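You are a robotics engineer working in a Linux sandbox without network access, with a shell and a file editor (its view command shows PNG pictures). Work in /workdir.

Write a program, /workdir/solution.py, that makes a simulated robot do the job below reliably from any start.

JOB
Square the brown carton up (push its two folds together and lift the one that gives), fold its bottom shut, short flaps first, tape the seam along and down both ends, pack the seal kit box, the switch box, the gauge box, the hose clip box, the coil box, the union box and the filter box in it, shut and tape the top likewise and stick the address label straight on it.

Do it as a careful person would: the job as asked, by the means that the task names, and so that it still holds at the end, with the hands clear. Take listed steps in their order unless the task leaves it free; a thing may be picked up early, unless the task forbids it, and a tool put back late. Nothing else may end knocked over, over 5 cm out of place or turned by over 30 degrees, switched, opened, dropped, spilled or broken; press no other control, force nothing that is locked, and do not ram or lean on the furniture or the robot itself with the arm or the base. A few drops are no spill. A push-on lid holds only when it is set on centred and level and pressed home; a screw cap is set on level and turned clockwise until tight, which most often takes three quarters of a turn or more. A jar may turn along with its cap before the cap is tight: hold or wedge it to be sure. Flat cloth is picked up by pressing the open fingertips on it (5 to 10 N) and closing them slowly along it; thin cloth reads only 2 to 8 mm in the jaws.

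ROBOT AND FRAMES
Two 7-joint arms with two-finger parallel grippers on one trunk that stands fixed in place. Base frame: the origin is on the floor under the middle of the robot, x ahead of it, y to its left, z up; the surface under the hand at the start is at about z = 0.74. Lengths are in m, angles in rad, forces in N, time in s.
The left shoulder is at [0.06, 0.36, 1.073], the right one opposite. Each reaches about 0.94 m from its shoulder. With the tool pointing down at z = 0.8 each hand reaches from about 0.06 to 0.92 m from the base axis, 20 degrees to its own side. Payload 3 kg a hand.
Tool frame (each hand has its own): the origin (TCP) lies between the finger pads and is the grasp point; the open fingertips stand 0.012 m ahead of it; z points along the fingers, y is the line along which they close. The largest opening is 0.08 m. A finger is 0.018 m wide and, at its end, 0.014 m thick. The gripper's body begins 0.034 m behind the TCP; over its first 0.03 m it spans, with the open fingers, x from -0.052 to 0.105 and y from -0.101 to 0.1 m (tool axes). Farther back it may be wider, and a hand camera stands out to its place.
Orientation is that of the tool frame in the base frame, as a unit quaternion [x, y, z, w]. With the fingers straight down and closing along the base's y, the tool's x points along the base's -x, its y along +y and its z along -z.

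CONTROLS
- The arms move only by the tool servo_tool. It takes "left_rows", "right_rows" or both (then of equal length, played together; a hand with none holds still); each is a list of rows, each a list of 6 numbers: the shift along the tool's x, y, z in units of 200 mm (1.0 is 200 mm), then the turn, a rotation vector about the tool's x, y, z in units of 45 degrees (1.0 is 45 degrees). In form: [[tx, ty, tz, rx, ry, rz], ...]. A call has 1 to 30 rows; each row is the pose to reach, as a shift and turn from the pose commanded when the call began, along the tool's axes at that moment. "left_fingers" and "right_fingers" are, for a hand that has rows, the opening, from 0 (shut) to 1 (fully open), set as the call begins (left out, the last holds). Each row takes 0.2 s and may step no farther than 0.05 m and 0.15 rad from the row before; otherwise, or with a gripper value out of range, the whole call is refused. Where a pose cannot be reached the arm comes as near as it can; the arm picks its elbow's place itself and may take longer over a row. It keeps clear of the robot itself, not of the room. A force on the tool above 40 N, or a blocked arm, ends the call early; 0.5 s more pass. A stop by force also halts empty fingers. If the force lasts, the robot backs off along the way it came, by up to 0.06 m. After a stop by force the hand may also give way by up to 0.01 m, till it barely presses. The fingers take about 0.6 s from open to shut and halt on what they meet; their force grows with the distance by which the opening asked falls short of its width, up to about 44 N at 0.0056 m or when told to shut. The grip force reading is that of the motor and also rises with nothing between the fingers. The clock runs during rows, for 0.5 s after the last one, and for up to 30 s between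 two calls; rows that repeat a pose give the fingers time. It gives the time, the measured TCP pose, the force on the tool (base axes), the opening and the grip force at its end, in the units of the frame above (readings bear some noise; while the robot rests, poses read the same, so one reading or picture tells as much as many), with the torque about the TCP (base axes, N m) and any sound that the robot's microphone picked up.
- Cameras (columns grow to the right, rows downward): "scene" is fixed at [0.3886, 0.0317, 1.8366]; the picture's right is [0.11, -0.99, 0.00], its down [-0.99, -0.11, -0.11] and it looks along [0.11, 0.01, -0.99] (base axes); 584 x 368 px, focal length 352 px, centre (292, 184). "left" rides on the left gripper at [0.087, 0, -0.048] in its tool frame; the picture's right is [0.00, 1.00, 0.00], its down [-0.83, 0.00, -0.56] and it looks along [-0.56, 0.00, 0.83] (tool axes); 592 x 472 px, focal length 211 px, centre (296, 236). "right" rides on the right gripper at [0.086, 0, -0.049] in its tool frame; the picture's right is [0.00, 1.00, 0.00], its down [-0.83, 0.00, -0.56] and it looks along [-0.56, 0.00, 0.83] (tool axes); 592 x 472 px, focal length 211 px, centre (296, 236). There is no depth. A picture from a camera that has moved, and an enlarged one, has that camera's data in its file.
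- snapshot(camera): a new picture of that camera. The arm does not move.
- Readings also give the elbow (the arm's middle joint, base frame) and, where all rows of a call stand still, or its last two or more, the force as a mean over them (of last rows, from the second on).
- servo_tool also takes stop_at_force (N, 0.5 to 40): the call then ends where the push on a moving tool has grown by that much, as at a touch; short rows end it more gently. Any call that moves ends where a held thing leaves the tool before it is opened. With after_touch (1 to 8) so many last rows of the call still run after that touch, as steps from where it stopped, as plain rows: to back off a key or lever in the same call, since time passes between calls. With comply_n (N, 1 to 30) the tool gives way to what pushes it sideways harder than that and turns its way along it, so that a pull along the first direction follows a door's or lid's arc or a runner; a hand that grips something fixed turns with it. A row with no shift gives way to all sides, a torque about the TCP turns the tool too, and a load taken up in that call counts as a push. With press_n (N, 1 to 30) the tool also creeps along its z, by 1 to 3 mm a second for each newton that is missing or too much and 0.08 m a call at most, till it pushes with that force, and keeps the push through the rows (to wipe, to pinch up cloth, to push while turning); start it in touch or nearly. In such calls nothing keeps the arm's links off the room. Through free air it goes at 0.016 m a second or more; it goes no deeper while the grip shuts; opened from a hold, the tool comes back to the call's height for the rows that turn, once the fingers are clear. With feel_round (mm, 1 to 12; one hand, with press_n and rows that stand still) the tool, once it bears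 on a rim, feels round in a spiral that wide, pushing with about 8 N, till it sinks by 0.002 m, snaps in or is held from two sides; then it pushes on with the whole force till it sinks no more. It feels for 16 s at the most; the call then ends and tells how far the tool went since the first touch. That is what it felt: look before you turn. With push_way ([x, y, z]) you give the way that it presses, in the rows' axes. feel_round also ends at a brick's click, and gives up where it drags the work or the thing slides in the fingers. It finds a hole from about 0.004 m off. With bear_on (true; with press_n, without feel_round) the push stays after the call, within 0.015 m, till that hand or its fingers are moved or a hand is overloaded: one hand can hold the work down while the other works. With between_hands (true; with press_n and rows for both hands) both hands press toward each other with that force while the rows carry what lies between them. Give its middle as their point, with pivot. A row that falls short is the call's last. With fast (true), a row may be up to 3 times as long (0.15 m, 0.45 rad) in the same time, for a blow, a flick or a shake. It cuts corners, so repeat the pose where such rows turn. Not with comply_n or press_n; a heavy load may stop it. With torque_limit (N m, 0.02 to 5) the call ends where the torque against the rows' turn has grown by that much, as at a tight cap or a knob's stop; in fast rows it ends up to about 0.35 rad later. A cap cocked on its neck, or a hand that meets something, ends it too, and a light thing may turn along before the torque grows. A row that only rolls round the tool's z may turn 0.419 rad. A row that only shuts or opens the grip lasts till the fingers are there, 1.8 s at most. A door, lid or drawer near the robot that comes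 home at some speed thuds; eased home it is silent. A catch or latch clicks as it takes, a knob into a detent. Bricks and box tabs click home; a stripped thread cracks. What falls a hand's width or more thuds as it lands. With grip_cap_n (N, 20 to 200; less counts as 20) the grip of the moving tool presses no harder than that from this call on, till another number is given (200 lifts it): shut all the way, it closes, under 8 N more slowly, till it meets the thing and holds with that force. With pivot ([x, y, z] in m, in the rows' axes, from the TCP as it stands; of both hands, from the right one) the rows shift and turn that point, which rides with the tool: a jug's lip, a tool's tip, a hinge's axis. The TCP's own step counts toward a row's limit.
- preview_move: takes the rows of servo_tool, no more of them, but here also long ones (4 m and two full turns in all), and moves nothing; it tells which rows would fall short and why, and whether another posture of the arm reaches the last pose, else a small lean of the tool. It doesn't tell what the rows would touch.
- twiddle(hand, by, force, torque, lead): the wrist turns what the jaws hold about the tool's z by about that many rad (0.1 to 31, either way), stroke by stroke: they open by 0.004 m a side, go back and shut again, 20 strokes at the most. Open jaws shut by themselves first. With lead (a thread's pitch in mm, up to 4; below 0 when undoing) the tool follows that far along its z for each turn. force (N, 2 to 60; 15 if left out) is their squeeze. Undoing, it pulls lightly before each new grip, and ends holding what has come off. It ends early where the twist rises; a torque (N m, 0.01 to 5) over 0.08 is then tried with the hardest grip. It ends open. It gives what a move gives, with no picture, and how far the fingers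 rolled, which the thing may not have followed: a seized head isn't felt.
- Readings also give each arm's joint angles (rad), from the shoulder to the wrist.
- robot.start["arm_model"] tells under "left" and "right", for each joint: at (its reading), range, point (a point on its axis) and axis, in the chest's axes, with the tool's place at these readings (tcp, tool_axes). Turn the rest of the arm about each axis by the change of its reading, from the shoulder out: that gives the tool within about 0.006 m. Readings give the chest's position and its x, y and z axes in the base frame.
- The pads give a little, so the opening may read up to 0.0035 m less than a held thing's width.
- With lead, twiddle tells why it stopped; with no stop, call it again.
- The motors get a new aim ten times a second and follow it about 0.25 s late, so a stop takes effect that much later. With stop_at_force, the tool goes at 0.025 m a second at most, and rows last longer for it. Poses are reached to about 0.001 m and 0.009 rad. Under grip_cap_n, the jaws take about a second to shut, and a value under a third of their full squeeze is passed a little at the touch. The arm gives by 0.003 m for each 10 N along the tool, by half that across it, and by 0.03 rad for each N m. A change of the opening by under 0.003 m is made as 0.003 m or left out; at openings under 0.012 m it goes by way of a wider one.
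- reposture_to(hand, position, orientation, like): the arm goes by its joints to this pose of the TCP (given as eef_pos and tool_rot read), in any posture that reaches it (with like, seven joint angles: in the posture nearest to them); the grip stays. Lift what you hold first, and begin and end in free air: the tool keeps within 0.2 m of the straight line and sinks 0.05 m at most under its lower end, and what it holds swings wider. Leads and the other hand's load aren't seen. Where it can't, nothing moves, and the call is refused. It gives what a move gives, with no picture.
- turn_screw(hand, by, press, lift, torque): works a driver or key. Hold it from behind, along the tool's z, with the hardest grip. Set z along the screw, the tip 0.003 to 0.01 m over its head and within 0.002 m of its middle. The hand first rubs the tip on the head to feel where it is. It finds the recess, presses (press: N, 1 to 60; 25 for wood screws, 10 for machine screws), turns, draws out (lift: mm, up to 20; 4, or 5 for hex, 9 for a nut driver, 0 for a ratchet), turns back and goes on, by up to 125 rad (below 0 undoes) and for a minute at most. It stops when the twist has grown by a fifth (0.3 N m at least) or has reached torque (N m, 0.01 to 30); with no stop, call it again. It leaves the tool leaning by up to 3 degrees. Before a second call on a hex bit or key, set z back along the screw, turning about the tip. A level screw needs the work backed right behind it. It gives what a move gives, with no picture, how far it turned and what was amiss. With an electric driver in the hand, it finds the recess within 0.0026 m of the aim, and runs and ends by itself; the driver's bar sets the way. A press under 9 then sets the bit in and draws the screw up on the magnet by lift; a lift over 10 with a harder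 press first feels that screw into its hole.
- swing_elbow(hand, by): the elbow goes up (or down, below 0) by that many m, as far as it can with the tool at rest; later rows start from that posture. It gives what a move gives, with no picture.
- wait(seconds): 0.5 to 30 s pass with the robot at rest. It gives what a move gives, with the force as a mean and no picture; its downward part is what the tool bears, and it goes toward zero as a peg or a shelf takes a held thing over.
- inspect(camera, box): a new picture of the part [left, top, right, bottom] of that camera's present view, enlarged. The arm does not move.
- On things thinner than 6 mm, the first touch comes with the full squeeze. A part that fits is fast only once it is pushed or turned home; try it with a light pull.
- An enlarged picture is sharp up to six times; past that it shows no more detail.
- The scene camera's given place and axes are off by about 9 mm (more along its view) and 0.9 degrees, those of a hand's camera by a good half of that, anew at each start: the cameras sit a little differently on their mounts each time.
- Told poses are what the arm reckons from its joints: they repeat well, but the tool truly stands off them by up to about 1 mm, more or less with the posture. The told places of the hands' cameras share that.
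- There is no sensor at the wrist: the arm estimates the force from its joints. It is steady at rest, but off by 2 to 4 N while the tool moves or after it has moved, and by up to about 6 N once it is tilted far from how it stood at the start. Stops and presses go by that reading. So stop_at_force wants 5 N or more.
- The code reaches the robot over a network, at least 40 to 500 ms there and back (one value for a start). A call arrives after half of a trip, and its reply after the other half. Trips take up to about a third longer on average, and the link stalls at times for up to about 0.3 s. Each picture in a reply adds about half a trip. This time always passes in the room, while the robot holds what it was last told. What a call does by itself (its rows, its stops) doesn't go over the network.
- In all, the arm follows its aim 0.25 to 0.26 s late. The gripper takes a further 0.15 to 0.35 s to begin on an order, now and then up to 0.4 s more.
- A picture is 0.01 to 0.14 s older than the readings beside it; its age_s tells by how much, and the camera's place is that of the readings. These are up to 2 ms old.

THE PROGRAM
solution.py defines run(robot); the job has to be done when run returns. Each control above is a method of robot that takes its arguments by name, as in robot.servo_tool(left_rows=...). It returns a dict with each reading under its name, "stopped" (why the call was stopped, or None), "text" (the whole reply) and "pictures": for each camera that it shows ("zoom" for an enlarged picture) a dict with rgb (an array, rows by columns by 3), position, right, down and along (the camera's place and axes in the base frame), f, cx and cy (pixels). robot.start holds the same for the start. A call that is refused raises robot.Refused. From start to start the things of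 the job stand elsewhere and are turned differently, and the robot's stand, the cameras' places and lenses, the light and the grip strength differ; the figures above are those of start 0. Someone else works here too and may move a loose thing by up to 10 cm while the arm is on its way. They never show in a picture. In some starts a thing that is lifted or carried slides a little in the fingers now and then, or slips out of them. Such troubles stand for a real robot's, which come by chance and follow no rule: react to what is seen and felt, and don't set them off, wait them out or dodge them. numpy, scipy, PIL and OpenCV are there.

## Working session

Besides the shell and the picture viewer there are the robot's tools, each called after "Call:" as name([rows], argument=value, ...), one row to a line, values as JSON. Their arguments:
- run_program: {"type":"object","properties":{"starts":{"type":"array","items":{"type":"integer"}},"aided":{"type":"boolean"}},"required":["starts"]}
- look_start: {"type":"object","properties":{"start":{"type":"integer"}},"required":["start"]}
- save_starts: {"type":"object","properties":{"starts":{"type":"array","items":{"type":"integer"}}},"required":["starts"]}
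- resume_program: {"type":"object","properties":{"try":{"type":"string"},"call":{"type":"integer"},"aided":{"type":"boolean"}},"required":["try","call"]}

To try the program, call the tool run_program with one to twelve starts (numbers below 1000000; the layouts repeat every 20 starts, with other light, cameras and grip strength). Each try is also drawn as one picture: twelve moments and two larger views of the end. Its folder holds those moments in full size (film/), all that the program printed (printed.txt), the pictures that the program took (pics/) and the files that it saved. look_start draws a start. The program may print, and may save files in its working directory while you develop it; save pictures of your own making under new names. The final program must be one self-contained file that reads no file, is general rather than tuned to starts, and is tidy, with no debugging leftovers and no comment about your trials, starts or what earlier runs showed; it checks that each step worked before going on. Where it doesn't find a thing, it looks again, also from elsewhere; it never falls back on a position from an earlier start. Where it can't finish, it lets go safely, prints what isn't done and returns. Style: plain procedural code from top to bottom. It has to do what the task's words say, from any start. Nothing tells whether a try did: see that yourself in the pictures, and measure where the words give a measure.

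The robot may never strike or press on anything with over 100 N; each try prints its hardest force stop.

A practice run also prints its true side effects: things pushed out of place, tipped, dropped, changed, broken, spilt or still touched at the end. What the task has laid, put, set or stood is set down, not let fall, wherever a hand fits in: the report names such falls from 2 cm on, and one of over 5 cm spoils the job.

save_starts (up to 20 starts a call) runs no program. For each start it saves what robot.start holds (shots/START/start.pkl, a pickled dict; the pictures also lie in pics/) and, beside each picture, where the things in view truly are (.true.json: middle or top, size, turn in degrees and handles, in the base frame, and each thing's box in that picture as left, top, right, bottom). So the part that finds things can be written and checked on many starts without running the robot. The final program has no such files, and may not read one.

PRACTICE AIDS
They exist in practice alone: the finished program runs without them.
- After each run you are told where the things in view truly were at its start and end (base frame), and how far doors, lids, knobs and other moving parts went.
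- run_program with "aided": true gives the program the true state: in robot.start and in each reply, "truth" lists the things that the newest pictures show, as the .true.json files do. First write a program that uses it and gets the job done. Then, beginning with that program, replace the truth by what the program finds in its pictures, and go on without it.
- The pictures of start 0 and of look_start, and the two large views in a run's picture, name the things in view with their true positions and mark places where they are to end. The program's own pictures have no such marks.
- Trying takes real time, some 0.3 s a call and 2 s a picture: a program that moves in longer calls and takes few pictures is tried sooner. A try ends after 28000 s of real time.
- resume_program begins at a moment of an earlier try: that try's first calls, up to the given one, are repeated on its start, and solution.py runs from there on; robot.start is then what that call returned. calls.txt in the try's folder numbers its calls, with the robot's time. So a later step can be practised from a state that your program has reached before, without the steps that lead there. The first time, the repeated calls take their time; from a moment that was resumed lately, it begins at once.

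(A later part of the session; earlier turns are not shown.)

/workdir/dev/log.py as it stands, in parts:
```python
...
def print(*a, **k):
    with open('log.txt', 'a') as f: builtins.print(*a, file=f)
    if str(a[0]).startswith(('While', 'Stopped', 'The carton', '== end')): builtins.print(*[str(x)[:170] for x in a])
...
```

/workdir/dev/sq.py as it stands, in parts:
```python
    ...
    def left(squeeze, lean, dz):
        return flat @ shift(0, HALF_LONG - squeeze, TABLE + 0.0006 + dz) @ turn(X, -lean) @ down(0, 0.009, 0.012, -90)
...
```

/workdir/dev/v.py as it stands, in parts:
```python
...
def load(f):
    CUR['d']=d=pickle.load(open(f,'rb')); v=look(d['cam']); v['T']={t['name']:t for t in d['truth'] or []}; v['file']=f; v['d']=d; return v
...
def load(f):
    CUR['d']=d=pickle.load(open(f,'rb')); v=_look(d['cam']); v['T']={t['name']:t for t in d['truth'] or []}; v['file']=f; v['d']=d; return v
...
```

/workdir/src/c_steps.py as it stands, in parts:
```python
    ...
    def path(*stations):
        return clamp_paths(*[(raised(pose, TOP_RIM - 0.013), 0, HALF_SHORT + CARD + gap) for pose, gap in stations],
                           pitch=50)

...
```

Call:
run_program(starts=[60,61,62,63,64,65,66,67,68,69], aided=false)

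```text
start 60: the program ran to its end; ended at 975 s after 460 calls; force stops 0; side effects: none; picture: runs/112_start60/film.png
truly, at the start (base frame, m): brown carton middle [0.652, -0.065, 0.742], turned -94.0 degrees; seal kit box middle [0.443, 0.169, 0.752], turned -18.0 degrees; brown carton inside top [0.607, -0.062, 0.828], turned -94.0 degrees; switch box middle [0.539, 0.248, 0.754], turned -83.0 degrees; gauge box middle [0.777, 0.175, 0.758], turned -63.0 degrees; hose clip box middle [0.668, 0.28, 0.755], turned 91.0 degrees; coil box middle [0.683, 0.135, 0.76], turned -132.0 degrees; union box middle [0.581, 0.135, 0.753], turned 176.0 degrees; filter box middle [0.459, 0.08, 0.759], turned -101.0 degrees; address label middle [0.816, -0.34, 0.815], turned -92.0 degrees; brown carton back bottom flap middle [0.547, -0.228, 0.752], turned to 0.0 degrees (shut 90.0, open 0.0); brown carton back wall middle [0.64, -0.234, 0.752], turned to 178.0 degrees (shut 90.0, open 0.0); brown carton front bottom flap middle [0.558, -0.058, 0.742], turned to 0.0 degrees (shut 90.0, open 0.0); brown carton left bottom flap middle [0.565, -0.024, 0.749], turned to 0.0 degrees (shut 90.0, open 0.0); brown carton back top flap middle [0.734, -0.241, 0.752], turned to 0.0 degrees (shut 90.0, open 0.0); brown carton left wall middle [0.654, -0.03, 0.749], turned to 2.0 degrees (shut 90.0, open 0.0)
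truly, at the end (base frame, m): brown carton middle [0.536, -0.168, 0.792], turned 165.0 degrees; address label middle [0.57, -0.04, 0.845], turned -105.0 degrees; brown carton front top flap middle [0.547, -0.126, 0.843], turned to 90.0 degrees (shut 90.0, open 0.0); brown carton right top flap middle [0.481, -0.062, 0.839], turned to 89.8 degrees (shut 90.0, open 0.0); brown carton back top flap middle [0.566, -0.041, 0.843], turned to 90.1 degrees (shut 90.0, open 0.0); brown carton right wall middle [0.439, -0.052, 0.792], turned to 89.0 degrees (shut 90.0, open 0.0); brown carton back wall middle [0.578, 0.001, 0.792], turned to 91.0 degrees (shut 90.0, open 0.0)
truly, parts that move: brown carton back bottom flap turns from 90 (shut) to 0 (open) degrees: 0 at the start, 0 to 90.3 on the way, 90 at the end; brown carton back wall turns from 90 (shut) to 0 (open) degrees: 178 at the start, 45 to 178 on the way, 91 at the end; brown carton front bottom flap turns from 90 (shut) to 0 (open) degrees: 0 at the start, 0 to 90.3 on the way, 90 at the end; brown carton left bottom flap turns from 90 (shut) to 0 (open) degrees: 0 at the start, 0 to 147.5 on the way, 89.7 at the end; brown carton back top flap turns from 90 (shut) to 0 (open) degrees: 0 at the start, -0.3 to 90.3 on the way, 90.1 at the end; brown carton left wall turns from 90 (shut) to 0 (open) degrees: 2 at the start, 2 to 90.2 on the way, 89 at the end; brown carton front top flap turns from 90 (shut) to 0 (open) degrees: 0 at the start, -0.7 to 90.3 on the way, 90 at the end; brown carton left top flap turns from 90 (shut) to 0 (open) degrees: 0 at the start, 0 to 107.2 on the way, 89.8 at the end
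The carton is packed, taped and labelled.

start 61: the program ran to its end; ended at 1177 s after 562 calls; force stops 0; side effects: none; picture: runs/112_start61/film.png
truly, at the start (base frame, m): brown carton middle [0.503, -0.036, 0.742], turned -105.0 degrees; seal kit box middle [0.502, 0.355, 0.752], turned 0.0 degrees; brown carton inside top [0.46, -0.024, 0.828], turned -105.0 degrees; switch box middle [0.323, 0.166, 0.754], turned 148.0 degrees; gauge box middle [0.664, 0.155, 0.758], turned 162.0 degrees; hose clip box middle [0.496, 0.222, 0.755], turned -80.0 degrees; coil box middle [0.328, 0.295, 0.76], turned -174.0 degrees; union box middle [0.6, 0.339, 0.753], turned -118.0 degrees; filter box middle [0.402, 0.265, 0.759], turned -173.0 degrees; address label middle [0.707, -0.284, 0.815], turned -75.0 degrees; brown carton left bottom flap middle [0.425, 0.021, 0.749], turned to 0.0 degrees (shut 90.0, open 0.0); brown carton front bottom flap middle [0.413, -0.012, 0.742], turned to 0.0 degrees (shut 90.0, open 0.0); brown carton left wall middle [0.512, -0.002, 0.749], turned to 2.0 degrees (shut 90.0, open 0.0); brown carton back bottom flap middle [0.369, -0.176, 0.752], turned to 0.0 degrees (shut 90.0, open 0.0); brown carton back wall middle [0.46, -0.2, 0.752], turned to 178.0 degrees (shut 90.0, open 0.0); brown carton right bottom flap middle [0.364, -0.211, 0.745], turned to -0.0 degrees (shut 90.0, open 0.0)
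truly, at the end (base frame, m): brown carton middle [0.528, -0.166, 0.792], turned 165.0 degrees; address label middle [0.563, -0.043, 0.845], turned -105.0 degrees; brown carton right top flap middle [0.472, -0.061, 0.839], turned to 89.9 degrees (shut 90.0, open 0.0); brown carton front top flap middle [0.539, -0.125, 0.843], turned to 90.0 degrees (shut 90.0, open 0.0); blue tape gun middle [0.481, -0.451, 0.769], turned 5.0 degrees; brown carton back top flap middle [0.557, -0.039, 0.843], turned to 90.1 degrees (shut 90.0, open 0.0); brown carton right wall middle [0.43, -0.051, 0.792], turned to 88.5 degrees (shut 90.0, open 0.0); brown carton back wall middle [0.567, 0.003, 0.792], turned to 91.5 degrees (shut 90.0, open 0.0)
truly, parts that move: brown carton left bottom flap turns from 90 (shut) to 0 (open) degrees: 0 at the start, 0 to 146.9 on the way, 89.7 at the end; brown carton front bottom flap turns from 90 (shut) to 0 (open) degrees: 0 at the start, 0 to 90.3 on the way, 90 at the end; brown carton left wall turns from 90 (shut) to 0 (open) degrees: 2 at the start, 2 to 91.2 on the way, 88.5 at the end; brown carton back bottom flap turns from 90 (shut) to 0 (open) degrees: 0 at the start, 0 to 90.3 on the way, 90 at the end; brown carton back wall turns from 90 (shut) to 0 (open) degrees: 178 at the start, 45 to 178 on the way, 91.5 at the end; brown carton right bottom flap turns from 90 (shut) to 0 (open) degrees: -0 at the start, -0 to 148.8 on the way, 89.8 at the end; brown carton right wall turns from 90 (shut) to 0 (open) degrees: 2 at the start, 2 to 135 on the way, 88.5 at the end; brown carton left top flap turns from 90 (shut) to 0 (open) degrees: 0 at the start, 0 to 107.6 on the way, 89.9 at the end
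While trying to move the coil box aside: the fingers came down on something at the coil box.
While trying to move the coil box aside: stopped in row 6 (left hand): the held thing left the tool; the commanded pose is now the measured one.
While trying to tape the bottom: stopped in row 26 (right hand): the held thing left the tool; the commanded pose is now the measured one.
While trying to pack the switch box: stopped in row 15 (left hand): the held thing left the tool; the commanded pose is now the measured one.
The carton is packed, taped and labelled.

start 62: the program ran to its end; ended at 1161 s after 475 calls; force stops 0; side effects: none; picture: runs/112_start62/film.png
truly, at the start (base frame, m): brown carton middle [0.61, -0.165, 0.742], turned -90.0 degrees; seal kit box middle [0.75, 0.207, 0.752], turned 98.0 degrees; brown carton inside top [0.565, -0.165, 0.828], turned -90.0 degrees; switch box middle [0.662, 0.228, 0.754], turned 31.0 degrees; gauge box middle [0.791, 0.05, 0.758], turned -62.0 degrees; hose clip box middle [0.628, 0.133, 0.755], turned -119.0 degrees; coil box middle [0.621, 0.024, 0.76], turned 15.0 degrees; union box middle [0.802, -0.033, 0.753], turned -156.0 degrees; filter box middle [0.555, 0.226, 0.759], turned -21.0 degrees; address label middle [0.84, -0.45, 0.815], turned -90.0 degrees; brown carton back wall middle [0.61, -0.335, 0.752], turned to 178.0 degrees (shut 90.0, open 0.0); brown carton back bottom flap middle [0.516, -0.335, 0.752], turned to 0.0 degrees (shut 90.0, open 0.0); brown carton front bottom flap middle [0.516, -0.165, 0.742], turned to 0.0 degrees (shut 90.0, open 0.0); brown carton back top flap middle [0.704, -0.335, 0.752], turned to 0.0 degrees (shut 90.0, open 0.0); brown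 carton left wall middle [0.61, -0.13, 0.749], turned to 2.0 degrees (shut 90.0, open 0.0); brown carton left bottom flap middle [0.52, -0.13, 0.749], turned to 0.0 degrees (shut 90.0, open 0.0)
truly, at the end (base frame, m): brown carton middle [0.539, -0.169, 0.792], turned 165.0 degrees; address label middle [0.578, -0.047, 0.845], turned -105.0 degrees; brown carton front top flap middle [0.55, -0.127, 0.843], turned to 90.0 degrees (shut 90.0, open 0.0); brown carton right top flap middle [0.485, -0.064, 0.839], turned to 89.7 degrees (shut 90.0, open 0.0); brown carton back top flap middle [0.571, -0.042, 0.843], turned to 90.0 degrees (shut 90.0, open 0.0); brown carton back wall middle [0.582, -0.001, 0.792], turned to 90.7 degrees (shut 90.0, open 0.0); brown carton right wall middle [0.443, -0.053, 0.792], turned to 89.2 degrees (shut 90.0, open 0.0); brown carton left top flap middle [0.636, -0.105, 0.839], turned to 89.7 degrees (shut 90.0, open 0.0)
truly, parts that move: brown carton back wall turns from 90 (shut) to 0 (open) degrees: 178 at the start, 45.4 to 178 on the way, 90.7 at the end; brown carton back bottom flap turns from 90 (shut) to 0 (open) degrees: 0 at the start, 0 to 90.3 on the way, 90 at the end; brown carton front bottom flap turns from 90 (shut) to 0 (open) degrees: 0 at the start, 0 to 90.3 on the way, 90 at the end; brown carton back top flap turns from 90 (shut) to 0 (open) degrees: 0 at the start, 0 to 90.3 on the way, 90 at the end; brown carton left wall turns from 90 (shut) to 0 (open) degrees: 2 at the start, 2 to 90.4 on the way, 89.2 at the end; brown carton left bottom flap turns from 90 (shut) to 0 (open) degrees: 0 at the start, 0 to 147.9 on the way, 89.7 at the end; brown carton front top flap turns from 90 (shut) to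 0 (open) degrees: 0 at the start, -0.5 to 90.3 on the way, 90 at the end; brown carton left top flap turns from 90 (shut) to 0 (open) degrees: 0 at the start, 0 to 106.8 on the way, 89.7 at the end
The carton is packed, taped and labelled.

start 63: the program ran to its end; ended at 1007 s after 476 calls; force stops 0; side effects: none; picture: runs/112_start63/film.png
truly, at the start (base frame, m): brown carton middle [0.5, -0.174, 0.742], turned -75.0 degrees; seal kit box middle [0.415, 0.274, 0.752], turned -107.0 degrees; brown carton inside top [0.457, -0.185, 0.828], turned -75.0 degrees; switch box middle [0.432, 0.058, 0.754], turned -55.0 degrees; gauge box middle [0.643, 0.316, 0.758], turned -11.0 degrees; hose clip box middle [0.456, 0.167, 0.755], turned 72.0 degrees; coil box middle [0.549, 0.216, 0.76], turned 95.0 degrees; union box middle [0.622, 0.149, 0.753], turned 87.0 degrees; filter box middle [0.56, 0.132, 0.759], turned 83.0 degrees; address label middle [0.778, -0.44, 0.815], turned -74.0 degrees; brown carton back top flap middle [0.635, -0.314, 0.752], turned to 0.0 degrees (shut 90.0, open 0.0); brown carton back wall middle [0.544, -0.338, 0.752], turned to 178.0 degrees (shut 90.0, open 0.0); brown carton front top flap middle [0.591, -0.15, 0.742], turned to 0.0 degrees (shut 90.0, open 0.0); brown carton left top flap middle [0.578, -0.117, 0.749], turned to 0.0 degrees (shut 90.0, open 0.0); brown carton left wall middle [0.491, -0.14, 0.749], turned to 2.0 degrees (shut 90.0, open 0.0); label feeder middle [0.803, -0.433, 0.777], turned -74.0 degrees
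truly, at the end (base frame, m): brown carton middle [0.527, -0.166, 0.792], turned 165.0 degrees; address label middle [0.562, -0.04, 0.845], turned -104.0 degrees; brown carton front top flap middle [0.537, -0.124, 0.843], turned to 90.0 degrees (shut 90.0, open 0.0); brown carton right top flap middle [0.471, -0.061, 0.839], turned to 89.8 degrees (shut 90.0, open 0.0); brown carton back top flap middle [0.556, -0.039, 0.843], turned to 90.0 degrees (shut 90.0, open 0.0); brown carton right wall middle [0.429, -0.051, 0.792], turned to 88.9 degrees (shut 90.0, open 0.0); brown carton back wall middle [0.567, 0.003, 0.792], turned to 91.1 degrees (shut 90.0, open 0.0)
truly, parts that move: brown carton back top flap turns from 90 (shut) to 0 (open) degrees: 0 at the start, 0 to 90.3 on the way, 90 at the end; brown carton back wall turns from 90 (shut) to 0 (open) degrees: 178 at the start, 45.4 to 178 on the way, 91.1 at the end; brown carton front top flap turns from 90 (shut) to 0 (open) degrees: 0 at the start, -0.3 to 90.3 on the way, 90 at the end; brown carton left top flap turns from 90 (shut) to 0 (open) degrees: 0 at the start, 0 to 107.2 on the way, 89.8 at the end; brown carton left wall turns from 90 (shut) to 0 (open) degrees: 2 at the start, 2 to 91.4 on the way, 88.9 at the end; brown carton back bottom flap turns from 90 (shut) to 0 (open) degrees: 0 at the start, 0 to 90.3 on the way, 90 at the end; brown carton left bottom flap turns from 90 (shut) to 0 (open) degrees: 0 at the start, 0 to 147.5 on the way, 89.7 at the end; brown carton front bottom flap turns from 90 (shut) to 0 (open) degrees: 0 at the start, 0 to 90.3 on the way, 90 at the end
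While trying to move the union box aside: the fingers did not close on the union box.
The carton is packed, taped and labelled.

start 64: the program ran to its end; ended at 1264 s after 515 calls; force stops 0; side effects: none; picture: runs/112_start64/film.png
truly, at the start (base frame, m): brown carton middle [0.5, -0.016, 0.742], turned -95.0 degrees; seal kit box middle [0.465, 0.316, 0.752], turned 63.0 degrees; brown carton inside top [0.456, -0.012, 0.828], turned -95.0 degrees; switch box middle [0.785, 0.271, 0.754], turned 169.0 degrees; gauge box middle [0.638, 0.275, 0.758], turned -153.0 degrees; hose clip box middle [0.606, 0.169, 0.755], turned -90.0 degrees; coil box middle [0.518, 0.173, 0.76], turned -174.0 degrees; union box middle [0.765, 0.069, 0.753], turned -164.0 degrees; filter box middle [0.593, 0.367, 0.759], turned -102.0 degrees; address label middle [0.875, -0.305, 0.815], turned -85.0 degrees; brown carton back top flap middle [0.579, -0.193, 0.752], turned to 0.0 degrees (shut 90.0, open 0.0); brown carton front top flap middle [0.594, -0.024, 0.742], turned to 0.0 degrees (shut 90.0, open 0.0); brown carton back wall middle [0.486, -0.185, 0.752], turned to 178.0 degrees (shut 90.0, open 0.0); brown carton left top flap middle [0.593, 0.012, 0.749], turned to 0.0 degrees (shut 90.0, open 0.0); label feeder middle [0.901, -0.302, 0.777], turned -85.0 degrees; brown carton left wall middle [0.503, 0.019, 0.749], turned to 2.0 degrees (shut 90.0, open 0.0)
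truly, at the end (base frame, m): brown carton middle [0.532, -0.166, 0.792], turned 165.0 degrees; address label middle [0.571, -0.039, 0.845], turned -106.0 degrees; brown carton front top flap middle [0.544, -0.125, 0.843], turned to 90.0 degrees (shut 90.0, open 0.0); brown carton right top flap middle [0.478, -0.06, 0.839], turned to 89.7 degrees (shut 90.0, open 0.0); brown carton back top flap middle [0.564, -0.039, 0.843], turned to 90.0 degrees (shut 90.0, open 0.0); brown carton right wall middle [0.436, -0.05, 0.792], turned to 88.8 degrees (shut 90.0, open 0.0); brown carton back wall middle [0.575, 0.002, 0.792], turned to 91.2 degrees (shut 90.0, open 0.0); blue tape gun middle [0.58, -0.45, 0.769], turned 6.0 degrees
truly, parts that move: brown carton back top flap turns from 90 (shut) to 0 (open) degrees: 0 at the start, -0.5 to 90.3 on the way, 90 at the end; brown carton front top flap turns from 90 (shut) to 0 (open) degrees: 0 at the start, -0.6 to 90.3 on the way, 90 at the end; brown carton back wall turns from 90 (shut) to 0 (open) degrees: 178 at the start, 45.4 to 178 on the way, 91.2 at the end; brown carton left top flap turns from 90 (shut) to 0 (open) degrees: 0 at the start, 0 to 105.6 on the way, 89.7 at the end; brown carton left wall turns from 90 (shut) to 0 (open) degrees: 2 at the start, 2 to 134.6 on the way, 88.8 at the end; brown carton back bottom flap turns from 90 (shut) to 0 (open) degrees: 0 at the start, 0 to 90.3 on the way, 90 at the end; brown carton front bottom flap turns from 90 (shut) to 0 (open) degrees: 0 at the start, -0.1 to 90.3 on the way, 90 at the end; brown carton left bottom flap turns from 90 (shut) to 0 (open) degrees: 0 at the start, 0 to 146.4 on the way, 89.7 at the end
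While trying to pack the coil box: the coil box is no longer where it was seen.
While trying to tape the top: stopped in row 12 (right hand): the held thing left the tool; the commanded pose is now the measured one.
While trying to tape the top: stopped in row 11 (right hand): the held thing left the tool; the commanded pose is now the measured one.
The carton is packed, taped and labelled.

start 65: the program ran to its end; ended at 1149 s after 543 calls; force stops 1, the hardest at 40 N; side effects: none; picture: runs/112_start65/film.png
truly, at the start (base frame, m): brown carton middle [0.46, -0.065, 0.742], turned -90.0 degrees; seal kit box middle [0.53, 0.313, 0.752], turned 8.0 degrees; brown carton inside top [0.415, -0.065, 0.828], turned -90.0 degrees; switch box middle [0.654, -0.008, 0.754], turned 39.0 degrees; gauge box middle [0.53, 0.219, 0.758], turned 173.0 degrees; hose clip box middle [0.605, 0.105, 0.755], turned -10.0 degrees; coil box middle [0.437, 0.332, 0.76], turned -108.0 degrees; union box middle [0.675, 0.224, 0.753], turned 45.0 degrees; filter box middle [0.347, 0.246, 0.759], turned 71.0 degrees; address label middle [0.69, -0.35, 0.815], turned -90.0 degrees; brown carton back top flap middle [0.554, -0.235, 0.752], turned to 0.0 degrees (shut 90.0, open 0.0); brown carton front top flap middle [0.554, -0.065, 0.742], turned to 0.0 degrees (shut 90.0, open 0.0); brown carton left top flap middle [0.55, -0.03, 0.749], turned to 0.0 degrees (shut 90.0, open 0.0); brown carton back wall middle [0.46, -0.235, 0.752], turned to 178.0 degrees (shut 90.0, open 0.0); brown carton left wall middle [0.46, -0.03, 0.749], turned to 2.0 degrees (shut 90.0, open 0.0); leaflet middle [0.819, -0.01, 0.873], turned -90.0 degrees
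truly, at the end (base frame, m): brown carton middle [0.465, -0.116, 0.792], turned 165.0 degrees; address label middle [0.5, 0.009, 0.845], turned -105.0 degrees; brown carton back top flap middle [0.495, 0.011, 0.843], turned to 90.1 degrees (shut 90.0, open 0.0); brown carton right top flap middle [0.409, -0.011, 0.839], turned to 89.8 degrees (shut 90.0, open 0.0); brown carton back wall middle [0.506, 0.053, 0.792], turned to 91.2 degrees (shut 90.0, open 0.0); brown carton right wall middle [0.367, -0.001, 0.792], turned to 88.8 degrees (shut 90.0, open 0.0); brown carton front top flap middle [0.476, -0.074, 0.843], turned to 90.0 degrees (shut 90.0, open 0.0); blue tape gun middle [0.484, -0.501, 0.769], turned 5.0 degrees; brown carton left top flap middle [0.561, -0.052, 0.839], turned to 89.8 degrees (shut 90.0, open 0.0)
truly, parts that move: brown carton back top flap turns from 90 (shut) to 0 (open) degrees: 0 at the start, 0 to 90.3 on the way, 90.1 at the end; brown carton front top flap turns from 90 (shut) to 0 (open) degrees: 0 at the start, -0.3 to 90.3 on the way, 90 at the end; brown carton left top flap turns from 90 (shut) to 0 (open) degrees: 0 at the start, 0 to 106.1 on the way, 89.8 at the end; brown carton back wall turns from 90 (shut) to 0 (open) degrees: 178 at the start, 45.4 to 178 on the way, 91.2 at the end; brown carton left wall turns from 90 (shut) to 0 (open) degrees: 2 at the start, 2 to 134.6 on the way, 88.8 at the end; brown carton front bottom flap turns from 90 (shut) to 0 (open) degrees: 0 at the start, 0 to 90.3 on the way, 90 at the end; brown carton left bottom flap turns from 90 (shut) to 0 (open) degrees: 0 at the start, 0 to 146.8 on the way, 89.7 at the end; brown carton back bottom flap turns from 90 (shut) to 0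 (open) degrees: 0 at the start, 0 to 90.3 on the way, 90 at the end
While trying to pack the filter box: stopped in row 1 (left hand): the force on the tool passed its limit at 40 N (the readings are from after the stop); the commanded pose is now the measured one.
The carton is packed, taped and labelled.

start 66: the program ran to its end; ended at 1235 s after 511 calls; force stops 0; side effects: none; picture: runs/112_start66/film.png
truly, at the start (base frame, m): brown carton middle [0.56, -0.015, 0.742], turned -90.0 degrees; seal kit box middle [0.486, 0.382, 0.752], turned 154.0 degrees; brown carton inside top [0.515, -0.015, 0.828], turned -90.0 degrees; switch box middle [0.606, 0.164, 0.754], turned -69.0 degrees; gauge box middle [0.777, 0.327, 0.758], turned 170.0 degrees; hose clip box middle [0.631, 0.281, 0.755], turned 81.0 degrees; coil box middle [0.767, 0.029, 0.76], turned 60.0 degrees; union box middle [0.738, 0.112, 0.753], turned 97.0 degrees; filter box middle [0.439, 0.289, 0.759], turned 90.0 degrees; address label middle [0.79, -0.3, 0.815], turned -90.0 degrees; brown carton back wall middle [0.56, -0.185, 0.752], turned to 178.0 degrees (shut 90.0, open 0.0); brown carton back top flap middle [0.654, -0.185, 0.752], turned to 0.0 degrees (shut 90.0, open 0.0); brown carton back bottom flap middle [0.466, -0.185, 0.752], turned to 0.0 degrees (shut 90.0, open 0.0); brown carton left wall middle [0.56, 0.02, 0.749], turned to 2.0 degrees (shut 90.0, open 0.0); brown carton front top flap middle [0.654, -0.015, 0.742], turned to 0.0 degrees (shut 90.0, open 0.0); brown carton left top flap middle [0.65, 0.02, 0.749], turned to 0.0 degrees (shut 90.0, open 0.0)
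truly, at the end (base frame, m): brown carton middle [0.537, -0.168, 0.792], turned 165.0 degrees; address label middle [0.574, -0.041, 0.845], turned -105.0 degrees; brown carton front top flap middle [0.548, -0.126, 0.843], turned to 90.0 degrees (shut 90.0, open 0.0); brown carton right top flap middle [0.483, -0.064, 0.839], turned to 89.7 degrees (shut 90.0, open 0.0); brown carton back top flap middle [0.569, -0.042, 0.843], turned to 90.0 degrees (shut 90.0, open 0.0); brown carton right wall middle [0.441, -0.053, 0.792], turned to 89.5 degrees (shut 90.0, open 0.0); brown carton back wall middle [0.58, 0.0, 0.792], turned to 90.5 degrees (shut 90.0, open 0.0); blue tape gun middle [0.586, -0.454, 0.769], turned 5.0 degrees
truly, parts that move: brown carton back wall turns from 90 (shut) to 0 (open) degrees: 178 at the start, 45.3 to 178 on the way, 90.5 at the end; brown carton back top flap turns from 90 (shut) to 0 (open) degrees: 0 at the start, 0 to 90.3 on the way, 90 at the end; brown carton back bottom flap turns from 90 (shut) to 0 (open) degrees: 0 at the start, 0 to 90.3 on the way, 90 at the end; brown carton left wall turns from 90 (shut) to 0 (open) degrees: 2 at the start, 2 to 134.7 on the way, 89.5 at the end; brown carton front top flap turns from 90 (shut) to 0 (open) degrees: 0 at the start, -0.2 to 90.3 on the way, 90 at the end; brown carton left top flap turns from 90 (shut) to 0 (open) degrees: 0 at the start, 0 to 107.2 on the way, 89.7 at the end; brown carton front bottom flap turns from 90 (shut) to 0 (open) degrees: 0 at the start, 0 to 90.3 on the way, 90 at the end; brown carton left bottom flap turns from 90 (shut) to 0 (open) degrees: 0 at the start, 0 to 147.7 on the way, 89.7 at the end
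While trying to pack the union box: the fingers came down on something at the union box.
The carton is packed, taped and labelled.

start 67: the program ran to its end; ended at 1083 s after 476 calls; force stops 0; side effects: none; picture: runs/112_start67/film.png
truly, at the start (base frame, m): brown carton middle [0.61, 0.035, 0.742], turned -90.0 degrees; seal kit box middle [0.517, 0.361, 0.752], turned 54.0 degrees; brown carton inside top [0.565, 0.035, 0.828], turned -90.0 degrees; switch box middle [0.808, 0.252, 0.754], turned 173.0 degrees; gauge box middle [0.794, 0.349, 0.758], turned 11.0 degrees; hose clip box middle [0.794, 0.027, 0.755], turned -22.0 degrees; coil box middle [0.695, 0.207, 0.76], turned -157.0 degrees; union box middle [0.68, 0.434, 0.753], turned 171.0 degrees; filter box middle [0.552, 0.209, 0.759], turned -67.0 degrees; address label middle [0.84, -0.25, 0.815], turned -90.0 degrees; brown carton back wall middle [0.61, -0.135, 0.752], turned to 178.0 degrees (shut 90.0, open 0.0); brown carton back top flap middle [0.704, -0.135, 0.752], turned to 0.0 degrees (shut 90.0, open 0.0); brown carton back bottom flap middle [0.516, -0.135, 0.752], turned to 0.0 degrees (shut 90.0, open 0.0); blue tape gun middle [0.629, -0.403, 0.769], turned 5.0 degrees; label feeder middle [0.866, -0.25, 0.777], turned -90.0 degrees; brown carton front top flap middle [0.704, 0.035, 0.742], turned to 0.0 degrees (shut 90.0, open 0.0)
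truly, at the end (base frame, m): brown carton middle [0.531, -0.165, 0.792], turned 165.0 degrees; address label middle [0.567, -0.038, 0.845], turned -105.0 degrees; brown carton front top flap middle [0.542, -0.123, 0.843], turned to 90.0 degrees (shut 90.0, open 0.0); brown carton back top flap middle [0.563, -0.039, 0.843], turned to 90.0 degrees (shut 90.0, open 0.0); brown carton right top flap middle [0.476, -0.061, 0.839], turned to 89.8 degrees (shut 90.0, open 0.0); brown carton back wall middle [0.574, 0.003, 0.792], turned to 90.1 degrees (shut 90.0, open 0.0); brown carton right wall middle [0.435, -0.05, 0.792], turned to 89.9 degrees (shut 90.0, open 0.0); brown carton left top flap middle [0.629, -0.101, 0.839], turned to 89.8 degrees (shut 90.0, open 0.0); blue tape gun middle [0.636, -0.4, 0.769], turned 6.0 degrees
truly, parts that move: brown carton back wall turns from 90 (shut) to 0 (open) degrees: 178 at the start, 45.1 to 178 on the way, 90.1 at the end; brown carton back top flap turns from 90 (shut) to 0 (open) degrees: 0 at the start, -0.2 to 90.3 on the way, 90 at the end; brown carton back bottom flap turns from 90 (shut) to 0 (open) degrees: 0 at the start, 0 to 90.3 on the way, 90 at the end; brown carton front top flap turns from 90 (shut) to 0 (open) degrees: 0 at the start, -0.2 to 90.3 on the way, 90 at the end; brown carton left wall turns from 90 (shut) to 0 (open) degrees: 2 at the start, 2 to 90.8 on the way, 89.9 at the end; brown carton front bottom flap turns from 90 (shut) to 0 (open) degrees: 0 at the start, -0.2 to 90.3 on the way, 90 at the end; brown carton left bottom flap turns from 90 (shut) to 0 (open) degrees: 0 at the start, 0 to 148.2 on the way, 89.7 at the end; brown carton left top flap turns from 90 (shut) to 0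 (open) degrees: 0 at the start, 0 to 107.8 on the way, 89.8 at the end
The carton is packed, taped and labelled.

start 68: the program ran to its end; ended at 1019 s after 460 calls; force stops 0; side effects: none; picture: runs/112_start68/film.png
truly, at the start (base frame, m): brown carton middle [0.537, -0.026, 0.742], turned -102.0 degrees; seal kit box middle [0.461, 0.292, 0.752], turned -93.0 degrees; brown carton inside top [0.493, -0.017, 0.828], turned -102.0 degrees; switch box middle [0.456, 0.179, 0.754], turned -129.0 degrees; gauge box middle [0.656, 0.237, 0.758], turned 118.0 degrees; hose clip box middle [0.547, 0.16, 0.755], turned -55.0 degrees; coil box middle [0.556, 0.396, 0.76], turned -80.0 degrees; union box middle [0.713, 0.131, 0.753], turned -15.0 degrees; filter box middle [0.541, 0.257, 0.759], turned -127.0 degrees; address label middle [0.752, -0.283, 0.815], turned -82.0 degrees; brown carton back top flap middle [0.592, -0.212, 0.752], turned to 0.0 degrees (shut 90.0, open 0.0); brown carton back wall middle [0.501, -0.192, 0.752], turned to 178.0 degrees (shut 90.0, open 0.0); label feeder middle [0.777, -0.279, 0.777], turned -82.0 degrees; brown carton front top flap middle [0.629, -0.046, 0.742], turned to 0.0 degrees (shut 90.0, open 0.0); brown carton left top flap middle [0.632, -0.011, 0.749], turned to 0.0 degrees (shut 90.0, open 0.0); brown carton left wall middle [0.544, 0.008, 0.749], turned to 2.0 degrees (shut 90.0, open 0.0)
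truly, at the end (base frame, m): brown carton middle [0.539, -0.169, 0.792], turned 165.0 degrees; address label middle [0.576, -0.045, 0.845], turned -105.0 degrees; brown carton front top flap middle [0.551, -0.127, 0.843], turned to 90.0 degrees (shut 90.0, open 0.0); brown carton right top flap middle [0.485, -0.064, 0.839], turned to 89.8 degrees (shut 90.0, open 0.0); brown carton back top flap middle [0.571, -0.042, 0.843], turned to 90.0 degrees (shut 90.0, open 0.0); blue tape gun middle [0.53, -0.457, 0.769], turned 5.0 degrees; brown carton right wall middle [0.443, -0.053, 0.792], turned to 89.3 degrees (shut 90.0, open 0.0)
truly, parts that move: brown carton back top flap turns from 90 (shut) to 0 (open) degrees: 0 at the start, -0.1 to 90.3 on the way, 90 at the end; brown carton back wall turns from 90 (shut) to 0 (open) degrees: 178 at the start, 45 to 178 on the way, 90.7 at the end; brown carton front top flap turns from 90 (shut) to 0 (open) degrees: 0 at the start, -0.9 to 90.3 on the way, 90 at the end; brown carton left top flap turns from 90 (shut) to 0 (open) degrees: 0 at the start, 0 to 107.7 on the way, 89.7 at the end; brown carton left wall turns from 90 (shut) to 0 (open) degrees: 2 at the start, 2 to 135 on the way, 89.3 at the end; brown carton back bottom flap turns from 90 (shut) to 0 (open) degrees: 0 at the start, 0 to 90.3 on the way, 90 at the end; brown carton front bottom flap turns from 90 (shut) to 0 (open) degrees: 0 at the start, 0 to 90.3 on the way, 90 at the end; brown carton left bottom flap turns from 90 (shut) to 0 (open) degrees: 0 at the start, 0 to 147.2 on the way, 89.7 at the end
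The carton is packed, taped and labelled.

start 69: the program ran to its end; ended at 1022 s after 489 calls; force stops 0; side effects: none; picture: runs/112_start69/film.png
truly, at the start (base frame, m): brown carton middle [0.557, -0.121, 0.742], turned -101.0 degrees; seal kit box middle [0.653, 0.191, 0.752], turned 39.0 degrees; brown carton inside top [0.513, -0.112, 0.828], turned -101.0 degrees; switch box middle [0.478, 0.105, 0.754], turned 164.0 degrees; gauge box middle [0.766, 0.204, 0.758], turned 38.0 degrees; hose clip box middle [0.727, 0.046, 0.755], turned -37.0 degrees; coil box middle [0.704, 0.328, 0.76], turned -95.0 degrees; union box middle [0.633, 0.076, 0.753], turned 42.0 degrees; filter box middle [0.462, 0.199, 0.759], turned 154.0 degrees; address label middle [0.821, -0.4, 0.815], turned -115.0 degrees; brown carton back top flap middle [0.615, -0.306, 0.752], turned to 0.0 degrees (shut 90.0, open 0.0); brown carton back wall middle [0.523, -0.287, 0.752], turned to 178.0 degrees (shut 90.0, open 0.0); brown carton right top flap middle [0.604, -0.34, 0.745], turned to -0.0 degrees (shut 90.0, open 0.0); brown carton right wall middle [0.516, -0.322, 0.745], turned to 2.0 degrees (shut 90.0, open 0.0); brown carton front top flap middle [0.649, -0.14, 0.742], turned to 0.0 degrees (shut 90.0, open 0.0); brown carton left top flap middle [0.652, -0.104, 0.749], turned to 0.0 degrees (shut 90.0, open 0.0)
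truly, at the end (base frame, m): brown carton middle [0.535, -0.166, 0.792], turned 165.0 degrees; address label middle [0.573, -0.042, 0.845], turned -105.0 degrees; brown carton front top flap middle [0.546, -0.125, 0.843], turned to 90.0 degrees (shut 90.0, open 0.0); brown carton right top flap middle [0.48, -0.062, 0.839], turned to 89.8 degrees (shut 90.0, open 0.0); brown carton back top flap middle [0.566, -0.039, 0.843], turned to 90.0 degrees (shut 90.0, open 0.0); brown carton right wall middle [0.438, -0.051, 0.792], turned to 89.2 degrees (shut 90.0, open 0.0); brown carton back wall middle [0.577, 0.002, 0.792], turned to 90.8 degrees (shut 90.0, open 0.0)
truly, parts that move: brown carton back top flap turns from 90 (shut) to 0 (open) degrees: 0 at the start, 0 to 90.3 on the way, 90 at the end; brown carton back wall turns from 90 (shut) to 0 (open) degrees: 178 at the start, 45.4 to 178 on the way, 90.8 at the end; brown carton right top flap turns from 90 (shut) to 0 (open) degrees: -0 at the start, -0 to 105.7 on the way, 89.8 at the end; brown carton right wall turns from 90 (shut) to 0 (open) degrees: 2 at the start, 2 to 134.6 on the way, 89.2 at the end; brown carton front top flap turns from 90 (shut) to 0 (open) degrees: 0 at the start, -0.7 to 90.3 on the way, 90 at the end; brown carton left top flap turns from 90 (shut) to 0 (open) degrees: 0 at the start, 0 to 106.8 on the way, 89.8 at the end; brown carton back bottom flap turns from 90 (shut) to 0 (open) degrees: 0 at the start, 0 to 90.3 on the way, 90 at the end; brown carton front bottom flap turns from 90 (shut) to 0 (open) degrees: 0 at the start, 0 to 90.3 on the way, 90 at the end
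While trying to pack the seal kit box: the fingers did not close on the seal kit box.
The carton is packed, taped and labelled.
```

View /workdir/runs/112_start64/film.png

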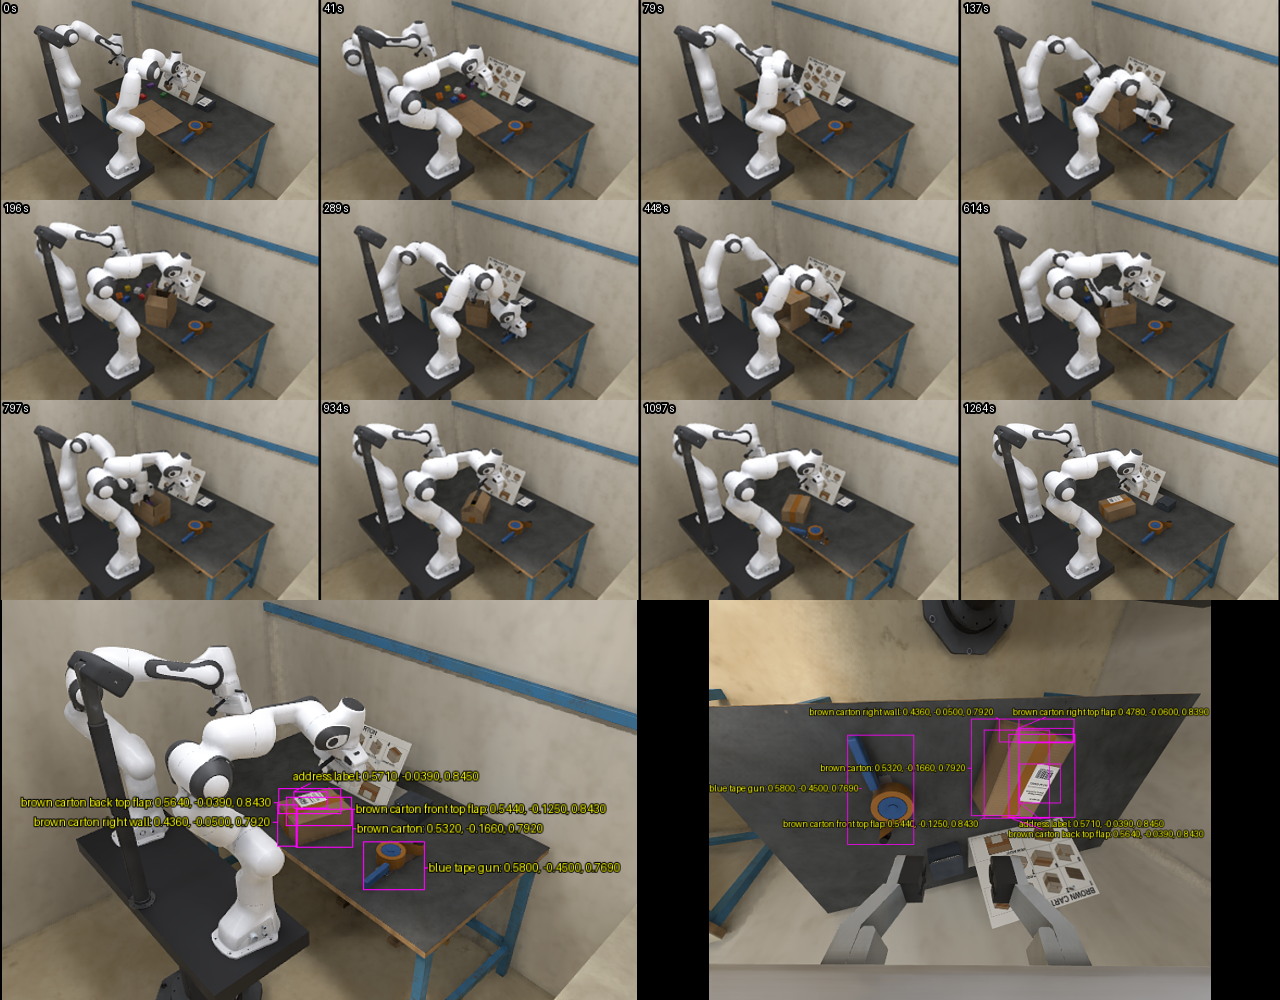

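```bash
cd /workdir; ls runs/112_start64 runs/112_start64/film; ls runs/112_start64/pics | wc -l; ls runs/112_start64/pics | tail -30; python3 -c "
from PIL import Image;import glob
for f in sorted(glob.glob('runs/112_start64/film/*'))+['runs/112_start64/film.png']: print(f,Image.open(f).size)"
```

```text
runs/112_start64:
calls.txt
film
film.png
pics
printed.txt
solution.py

runs/112_start64/film:
00_0s.png
01_41s.png
02_79s.png
03_137s.png
04_196s.png
05_289s.png
06_448s.png
07_614s.png
08_797s.png
09_934s.png
10_1097s.png
11_1264s.png
302
524_left.json
524_left.png
525_right.json
525_right.png
532_left.json
532_left.png
533_right.json
533_right.png
535_right.json
535_right.png
536_left.json
536_left.png
540_right.json
540_right.png
556_left.json
556_left.png
557_right.json
557_right.png
558_left.json
558_left.png
559_right.json
559_right.png
569_left.json
569_left.png
570_right.json
570_right.png
571_left.json
571_left.png
572_right.json
572_right.png
runs/112_start64/film/00_0s.png (640, 400)
runs/112_start64/film/01_41s.png (640, 400)
runs/112_start64/film/02_79s.png (640, 400)
runs/112_start64/film/03_137s.png (640, 400)
runs/112_start64/film/04_196s.png (640, 400)
runs/112_start64/film/05_289s.png (640, 400)
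runs/112_start64/film/06_448s.png (640, 400)
runs/112_start64/film/07_614s.png (640, 400)
runs/112_start64/film/08_797s.png (640, 400)
runs/112_start64/film/09_934s.png (640, 400)
runs/112_start64/film/10_1097s.png (640, 400)
runs/112_start64/film/11_1264s.png (640, 400)
runs/112_start64/film.png (1280, 1000)
```

```bash
cd /workdir && sed -n 1,6p runs/112_start64/calls.txt | cut -c1-200; cat runs/112_start64/pics/572_right.json; python3 - <<'E'
import json,glob,os
for f in sorted(glob.glob('runs/112_start60/pics/*.json'))[20:]:
    d=json.load(open(f)); print(os.path.basename(f)[:-5],[round(x,2) for x in d['position']],end=' | ')
E
grep -n "def see_inside" -A32 src/d2_see.py
```

```text
1 2.3 s reposture_to
2 2.8 s snapshot
3 6.3 s reposture_to
4 6.7 s snapshot
5 10.0 s reposture_to
6 10.4 s snapshot
{"position": [0.3228, -0.3603, 1.2058], "right": [0.0051, 0.9661, 0.258], "down": [0.8265, -0.1494, 0.5428], "along": [0.563, 0.2105, -0.7993], "f": 211.2, "cx": 296.0, "cy": 236.0, "age_s": 0.041}038_right [0.55, -0.36, 0.88] | 056_left [0.32, 0.1, 1.21] | 057_right [0.32, -0.46, 1.21] | 061_left [0.43, 0.06, 1.11] | 062_right [0.43, -0.44, 1.11] | 073_left [0.32, 0.1, 1.21] | 074_right [0.32, -0.46, 1.21] | 077_left [0.44, 0.06, 1.13] | 078_right [0.44, -0.42, 1.13] | 088_left [0.32, 0.1, 1.21] | 090_right [0.32, -0.46, 1.21] | 092_right [0.32, -0.46, 1.21] | 100_left [0.32, 0.1, 1.21] | 101_right [0.32, -0.46, 1.21] | 104_left [0.52, -0.11, 1.14] | 105_right [0.32, -0.46, 1.21] | 114_left [0.37, -0.01, 1.13] | 115_right [0.57, -0.38, 1.13] | 124_left [0.32, 0.1, 1.21] | 125_right [0.32, -0.46, 1.21] | 127_left [0.4, -0.24, 1.15] | 128_right [0.32, -0.46, 1.21] | 132_right [0.46, -0.53, 1.06] | 134_right [0.46, -0.53, 0.91] | 139_right [0.46, -0.53, 0.81] | 142_right [0.75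, -0.1, 1.23] | 144_right [0.74, -0.11, 1.13] | 155_right [0.65, -0.15, 1.2] | 173_left [0.32, 0.1, 1.21] | 174_right [0.32, -0.46, 1.21] | 175_left [0.32, 0.1, 1.21] | 176_right [0.32, -0.46, 1.21] | 179_left [0.73, 0.07, 1.15] | 183_left [0.46, 0.04, 1.13] | 184_right [0.67, -0.33, 1.13] | 193_left [0.32, 0.1, 1.21] | 194_right [0.32, -0.46, 1.21] | 197_left [0.4, 0.04, 1.11] | 198_right [0.41, -0.39, 1.11] | 207_left [0.32, 0.1, 1.21] | 208_right [0.32, -0.46, 1.21] | 212_left [0.37, 0.04, 1.09] | 213_right [0.38, -0.39, 1.08] | 222_left [0.32, 0.1, 1.21] | 223_right [0.32, -0.46, 1.21] | 226_left [0.35, 0.2, 0.89] | 231_right [0.32, -0.46, 1.21] | 238_left [0.47, -0.23, 1.05] | 239_right [0.32, -0.46, 1.21] | 242_left [0.52, 0.34, 0.89] | 247_right [0.32, -0.46, 1.21] | 263_left [0.47, -0.23, 1.05] | 264_right [0.32, -0.46, 1.21] | 267_left [0.68, 0.13, 0.9] | 273_right [0.32, -0.46, 1.21] | 289_left [0.52, -0.12, 1.05] | 290_right [0.32, -0.46, 1.21] | 293_left [0.67, 0.37, 0.89] | 298_right [0.32, -0.46, 1.21] | 305_left [0.52, -0.13, 1.05] | 306_right [0.32, -0.46, 1.21] | 309_left [0.62, 0.06, 0.9] | 314_right [0.32, -0.46, 1.21] | 321_left [0.47, -0.23, 1.05] | 322_right [0.32, -0.46, 1.21] | 325_left [0.49, 0.14, 0.89] | 330_right [0.32, -0.46, 1.21] | 336_left [0.47, -0.23, 1.05] | 337_right [0.32, -0.46, 1.21] | 341_left [0.37, 0.1, 0.9] | 346_right [0.32, -0.46, 1.21] | 352_left [0.52, -0.13, 1.05] | 353_right [0.32, -0.46, 1.21] | 355_right [0.32, -0.46, 1.21] | 364_left [0.32, 0.2, 1.21] | 365_right [0.32, -0.36, 1.21] | 368_left [0.43, 0.16, 1.04] | 369_right [0.45, -0.33, 1.04] | 378_left [0.32, 0.2, 1.21] | 379_right [0.32, -0.36, 1.21] | 381_right [0.32, -0.36, 1.21] | 388_left [0.32, 0.2, 1.21] | 389_right [0.32, -0.36, 1.21] | 391_left [0.57, -0.13,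 1.09] | 392_right [0.32, -0.36, 1.21] | 408_left [0.32, 0.2, 1.21] | 409_right [0.32, -0.36, 1.21] | 411_left [0.41, -0.18, 1.07] | 412_right [0.32, -0.36, 1.21] | 415_right [0.46, -0.53, 1.06] | 417_right [0.46, -0.53, 0.91] | 421_right [0.46, -0.53, 0.82] | 424_right [0.74, -0.01, 1.14] | 426_right [0.73, -0.02, 1.05] | 436_right [0.65, -0.07, 1.11] | 453_left [0.32, 0.2, 1.21] | 454_right [0.32, -0.36, 1.21] | 455_left [0.32, 0.2, 1.21] | 456_right [0.32, -0.36, 1.21] | 458_left [0.7, 0.11, 1.06] | 462_left [0.48, 0.01, 1.08] | 463_right [0.61, -0.18, 1.08] | 470_left [0.32, 0.2, 1.21] | 471_right [0.32, -0.36, 1.21] | 473_right [0.65, -0.33, 1.07] | 474_left [0.32, 0.2, 1.21] | 478_right [0.7, -0.42, 0.95] | 494_left [0.32, 0.2, 1.21] | 495_right [0.32, -0.36, 1.21] | 496_left [0.32, 0.2, 1.21] | 497_right [0.32, -0.36, 1.21] | 507_left [0.32, 0.2, 1.21] | 508_right [0.32, -0.36, 1.21] | 509_left [0.32, 0.2, 1.21] | 510_right [0.32, -0.36, 1.21] | 284:def see_inside(name):
285-    """Whether the box lies in the open carton."""
286-    view = view_inside(BOXES[name]["stow"][0])
287-    state["carton"] = follow_carton([view, look("right")])
288-    return patch_inside(name, view).sum() > 750
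289-
290-
291-def middle_of(views, patches):
292-    """The point where the lines of sight to the middles of two patches meet."""
293-    if not all(patch.any() for patch in patches):
294-        raise Failed("a box is hidden from one side")
295-    pixels = [np.argwhere(patch).mean(axis=0)[::-1] for patch in patches]
296-    pairs = [[on_level(view, pixel, height) for view, pixel in zip(views, pixels)]
297-             for height in TABLE + np.arange(0.01, 0.13, 0.002)]
298-    return np.mean(min(pairs, key=lambda pair: np.linalg.norm(pair[0] - pair[1])), axis=0)
299-
300-
301-def locate_inside(name):
302-    """The middle of a box in the open carton, in the carton's frame."""
303-    lane = BOXES[name]["stow"][0]
304-    views = [view_inside(lane), view_inside(-lane)]
305-    return carry(np.linalg.inv(state["carton"]), middle_of(views, [patch_inside(name, view) for view in views]))
306-
307-
308-def see_tape(rim):
309-    """Whether tape, richer in colour than the card beside it, lies along the seam and down both ends."""
310-    carton, top = state["carton"], rim + CARD
311-    views = [look(hand) for hand in HANDS]
312-    views += islice(views_round("left", carry(carton, [0.12, 0, 0])[:2], (-115, -100), top - TABLE + 0.17), 1)
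313-    park()
314-    strips = [(Z, [[x, y, top] for x in np.linspace(-0.105, 0.105, 15)]) for y in (-0.007, 0.007)]
315-    strips += [(end * X, [[end * (HALF_LONG + CARD), 0, top - z] for z in np.linspace(0.012, 0.032, 6)])
316-               for end in (1, -1)]
```

```bash
cd /workdir && cat > dev/audit.py <<'E'
"""audit.py out.png RUN_startK...: bottom tape (far, near), inside (two lanes), top tape (far), end."""
import sys,json,glob,os,numpy as np,cv2
out=sys.argv[1]; rows=[]
T=250
def tile(f,pt,half):
    d=json.load(open(f)); im=cv2.imread(f[:-5]+'.png'); v=np.array(pt)-d['position']; z=v@d['along']
    u=d['cx']+d['f']*(v@d['right'])/z; w=d['cy']+d['f']*(v@d['down'])/z; r=d['f']*half/z; s=T/(2*r)
    t=cv2.warpAffine(im,np.array([[s,0,T/2-s*u],[0,s,T/2-s*w]]),(T,T),flags=cv2.INTER_CUBIC)
    cv2.putText(t,os.path.basename(f)[:-5],(2,T-5),0,0.4,(0,255,255),1); return t
for run in sys.argv[2:]:
    fs=sorted(glob.glob('runs/%s/pics/*.json'%run),key=lambda f:int(os.path.basename(f).split('_')[0]))
    D=[json.load(open(f)) for f in fs]; P=np.array([d['position'] for d in D]); left=np.array(['left' in f for f in fs])
    def aim(i,z):
        a=np.array(D[i]['along']); return P[i]+a*(z-P[i][2])/a[2]
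    rest=abs(P[:,2]-1.206)<0.006
    far=[i for i in range(4,len(fs)) if left[i] and rest[i-4:i].all() and P[i,0]>0.58 and P[i,2]>1.04]
    bot=[i for i in far if P[i,2]>1.12][-1]; top=[i for i in far if P[i,2]<1.1][-1]
    ins=[i for i in range(bot,top) if left[i] and abs(P[i,2]-1.05)<0.006 and rest[i+1] and not left[i+1]]
    last=ins[-1]; other=[i for i in ins if abs(P[i,1]-P[last,1])>0.06][-1]
    cb=[min(0.545,P[bot,0]-0.18),P[bot,1]-0.23,0.87]; ct=[min(0.55,P[top,0]-0.15),P[top,1]-0.19,0.82]
    ci=list((P[last]+P[other])/2); ci[2]=0.77
    r=np.hstack([tile(fs[bot],cb,0.19),tile(fs[bot-1],cb,0.19),tile(fs[other],ci,0.17),tile(fs[last],ci,0.17),tile(fs[top],ct,0.19),tile(fs[-1],ct,0.19)])
    cv2.putText(r,run,(2,14),0,0.5,(0,255,0),1); rows.append(r)
cv2.imwrite(out,np.vstack(rows))
E
python3 dev/audit.py /tmp/a1.png 112_start6{0,1,2,3,4} && python3 dev/audit.py /tmp/a2.png 112_start6{5,6,7,8,9}
```

```text
(no output)
```

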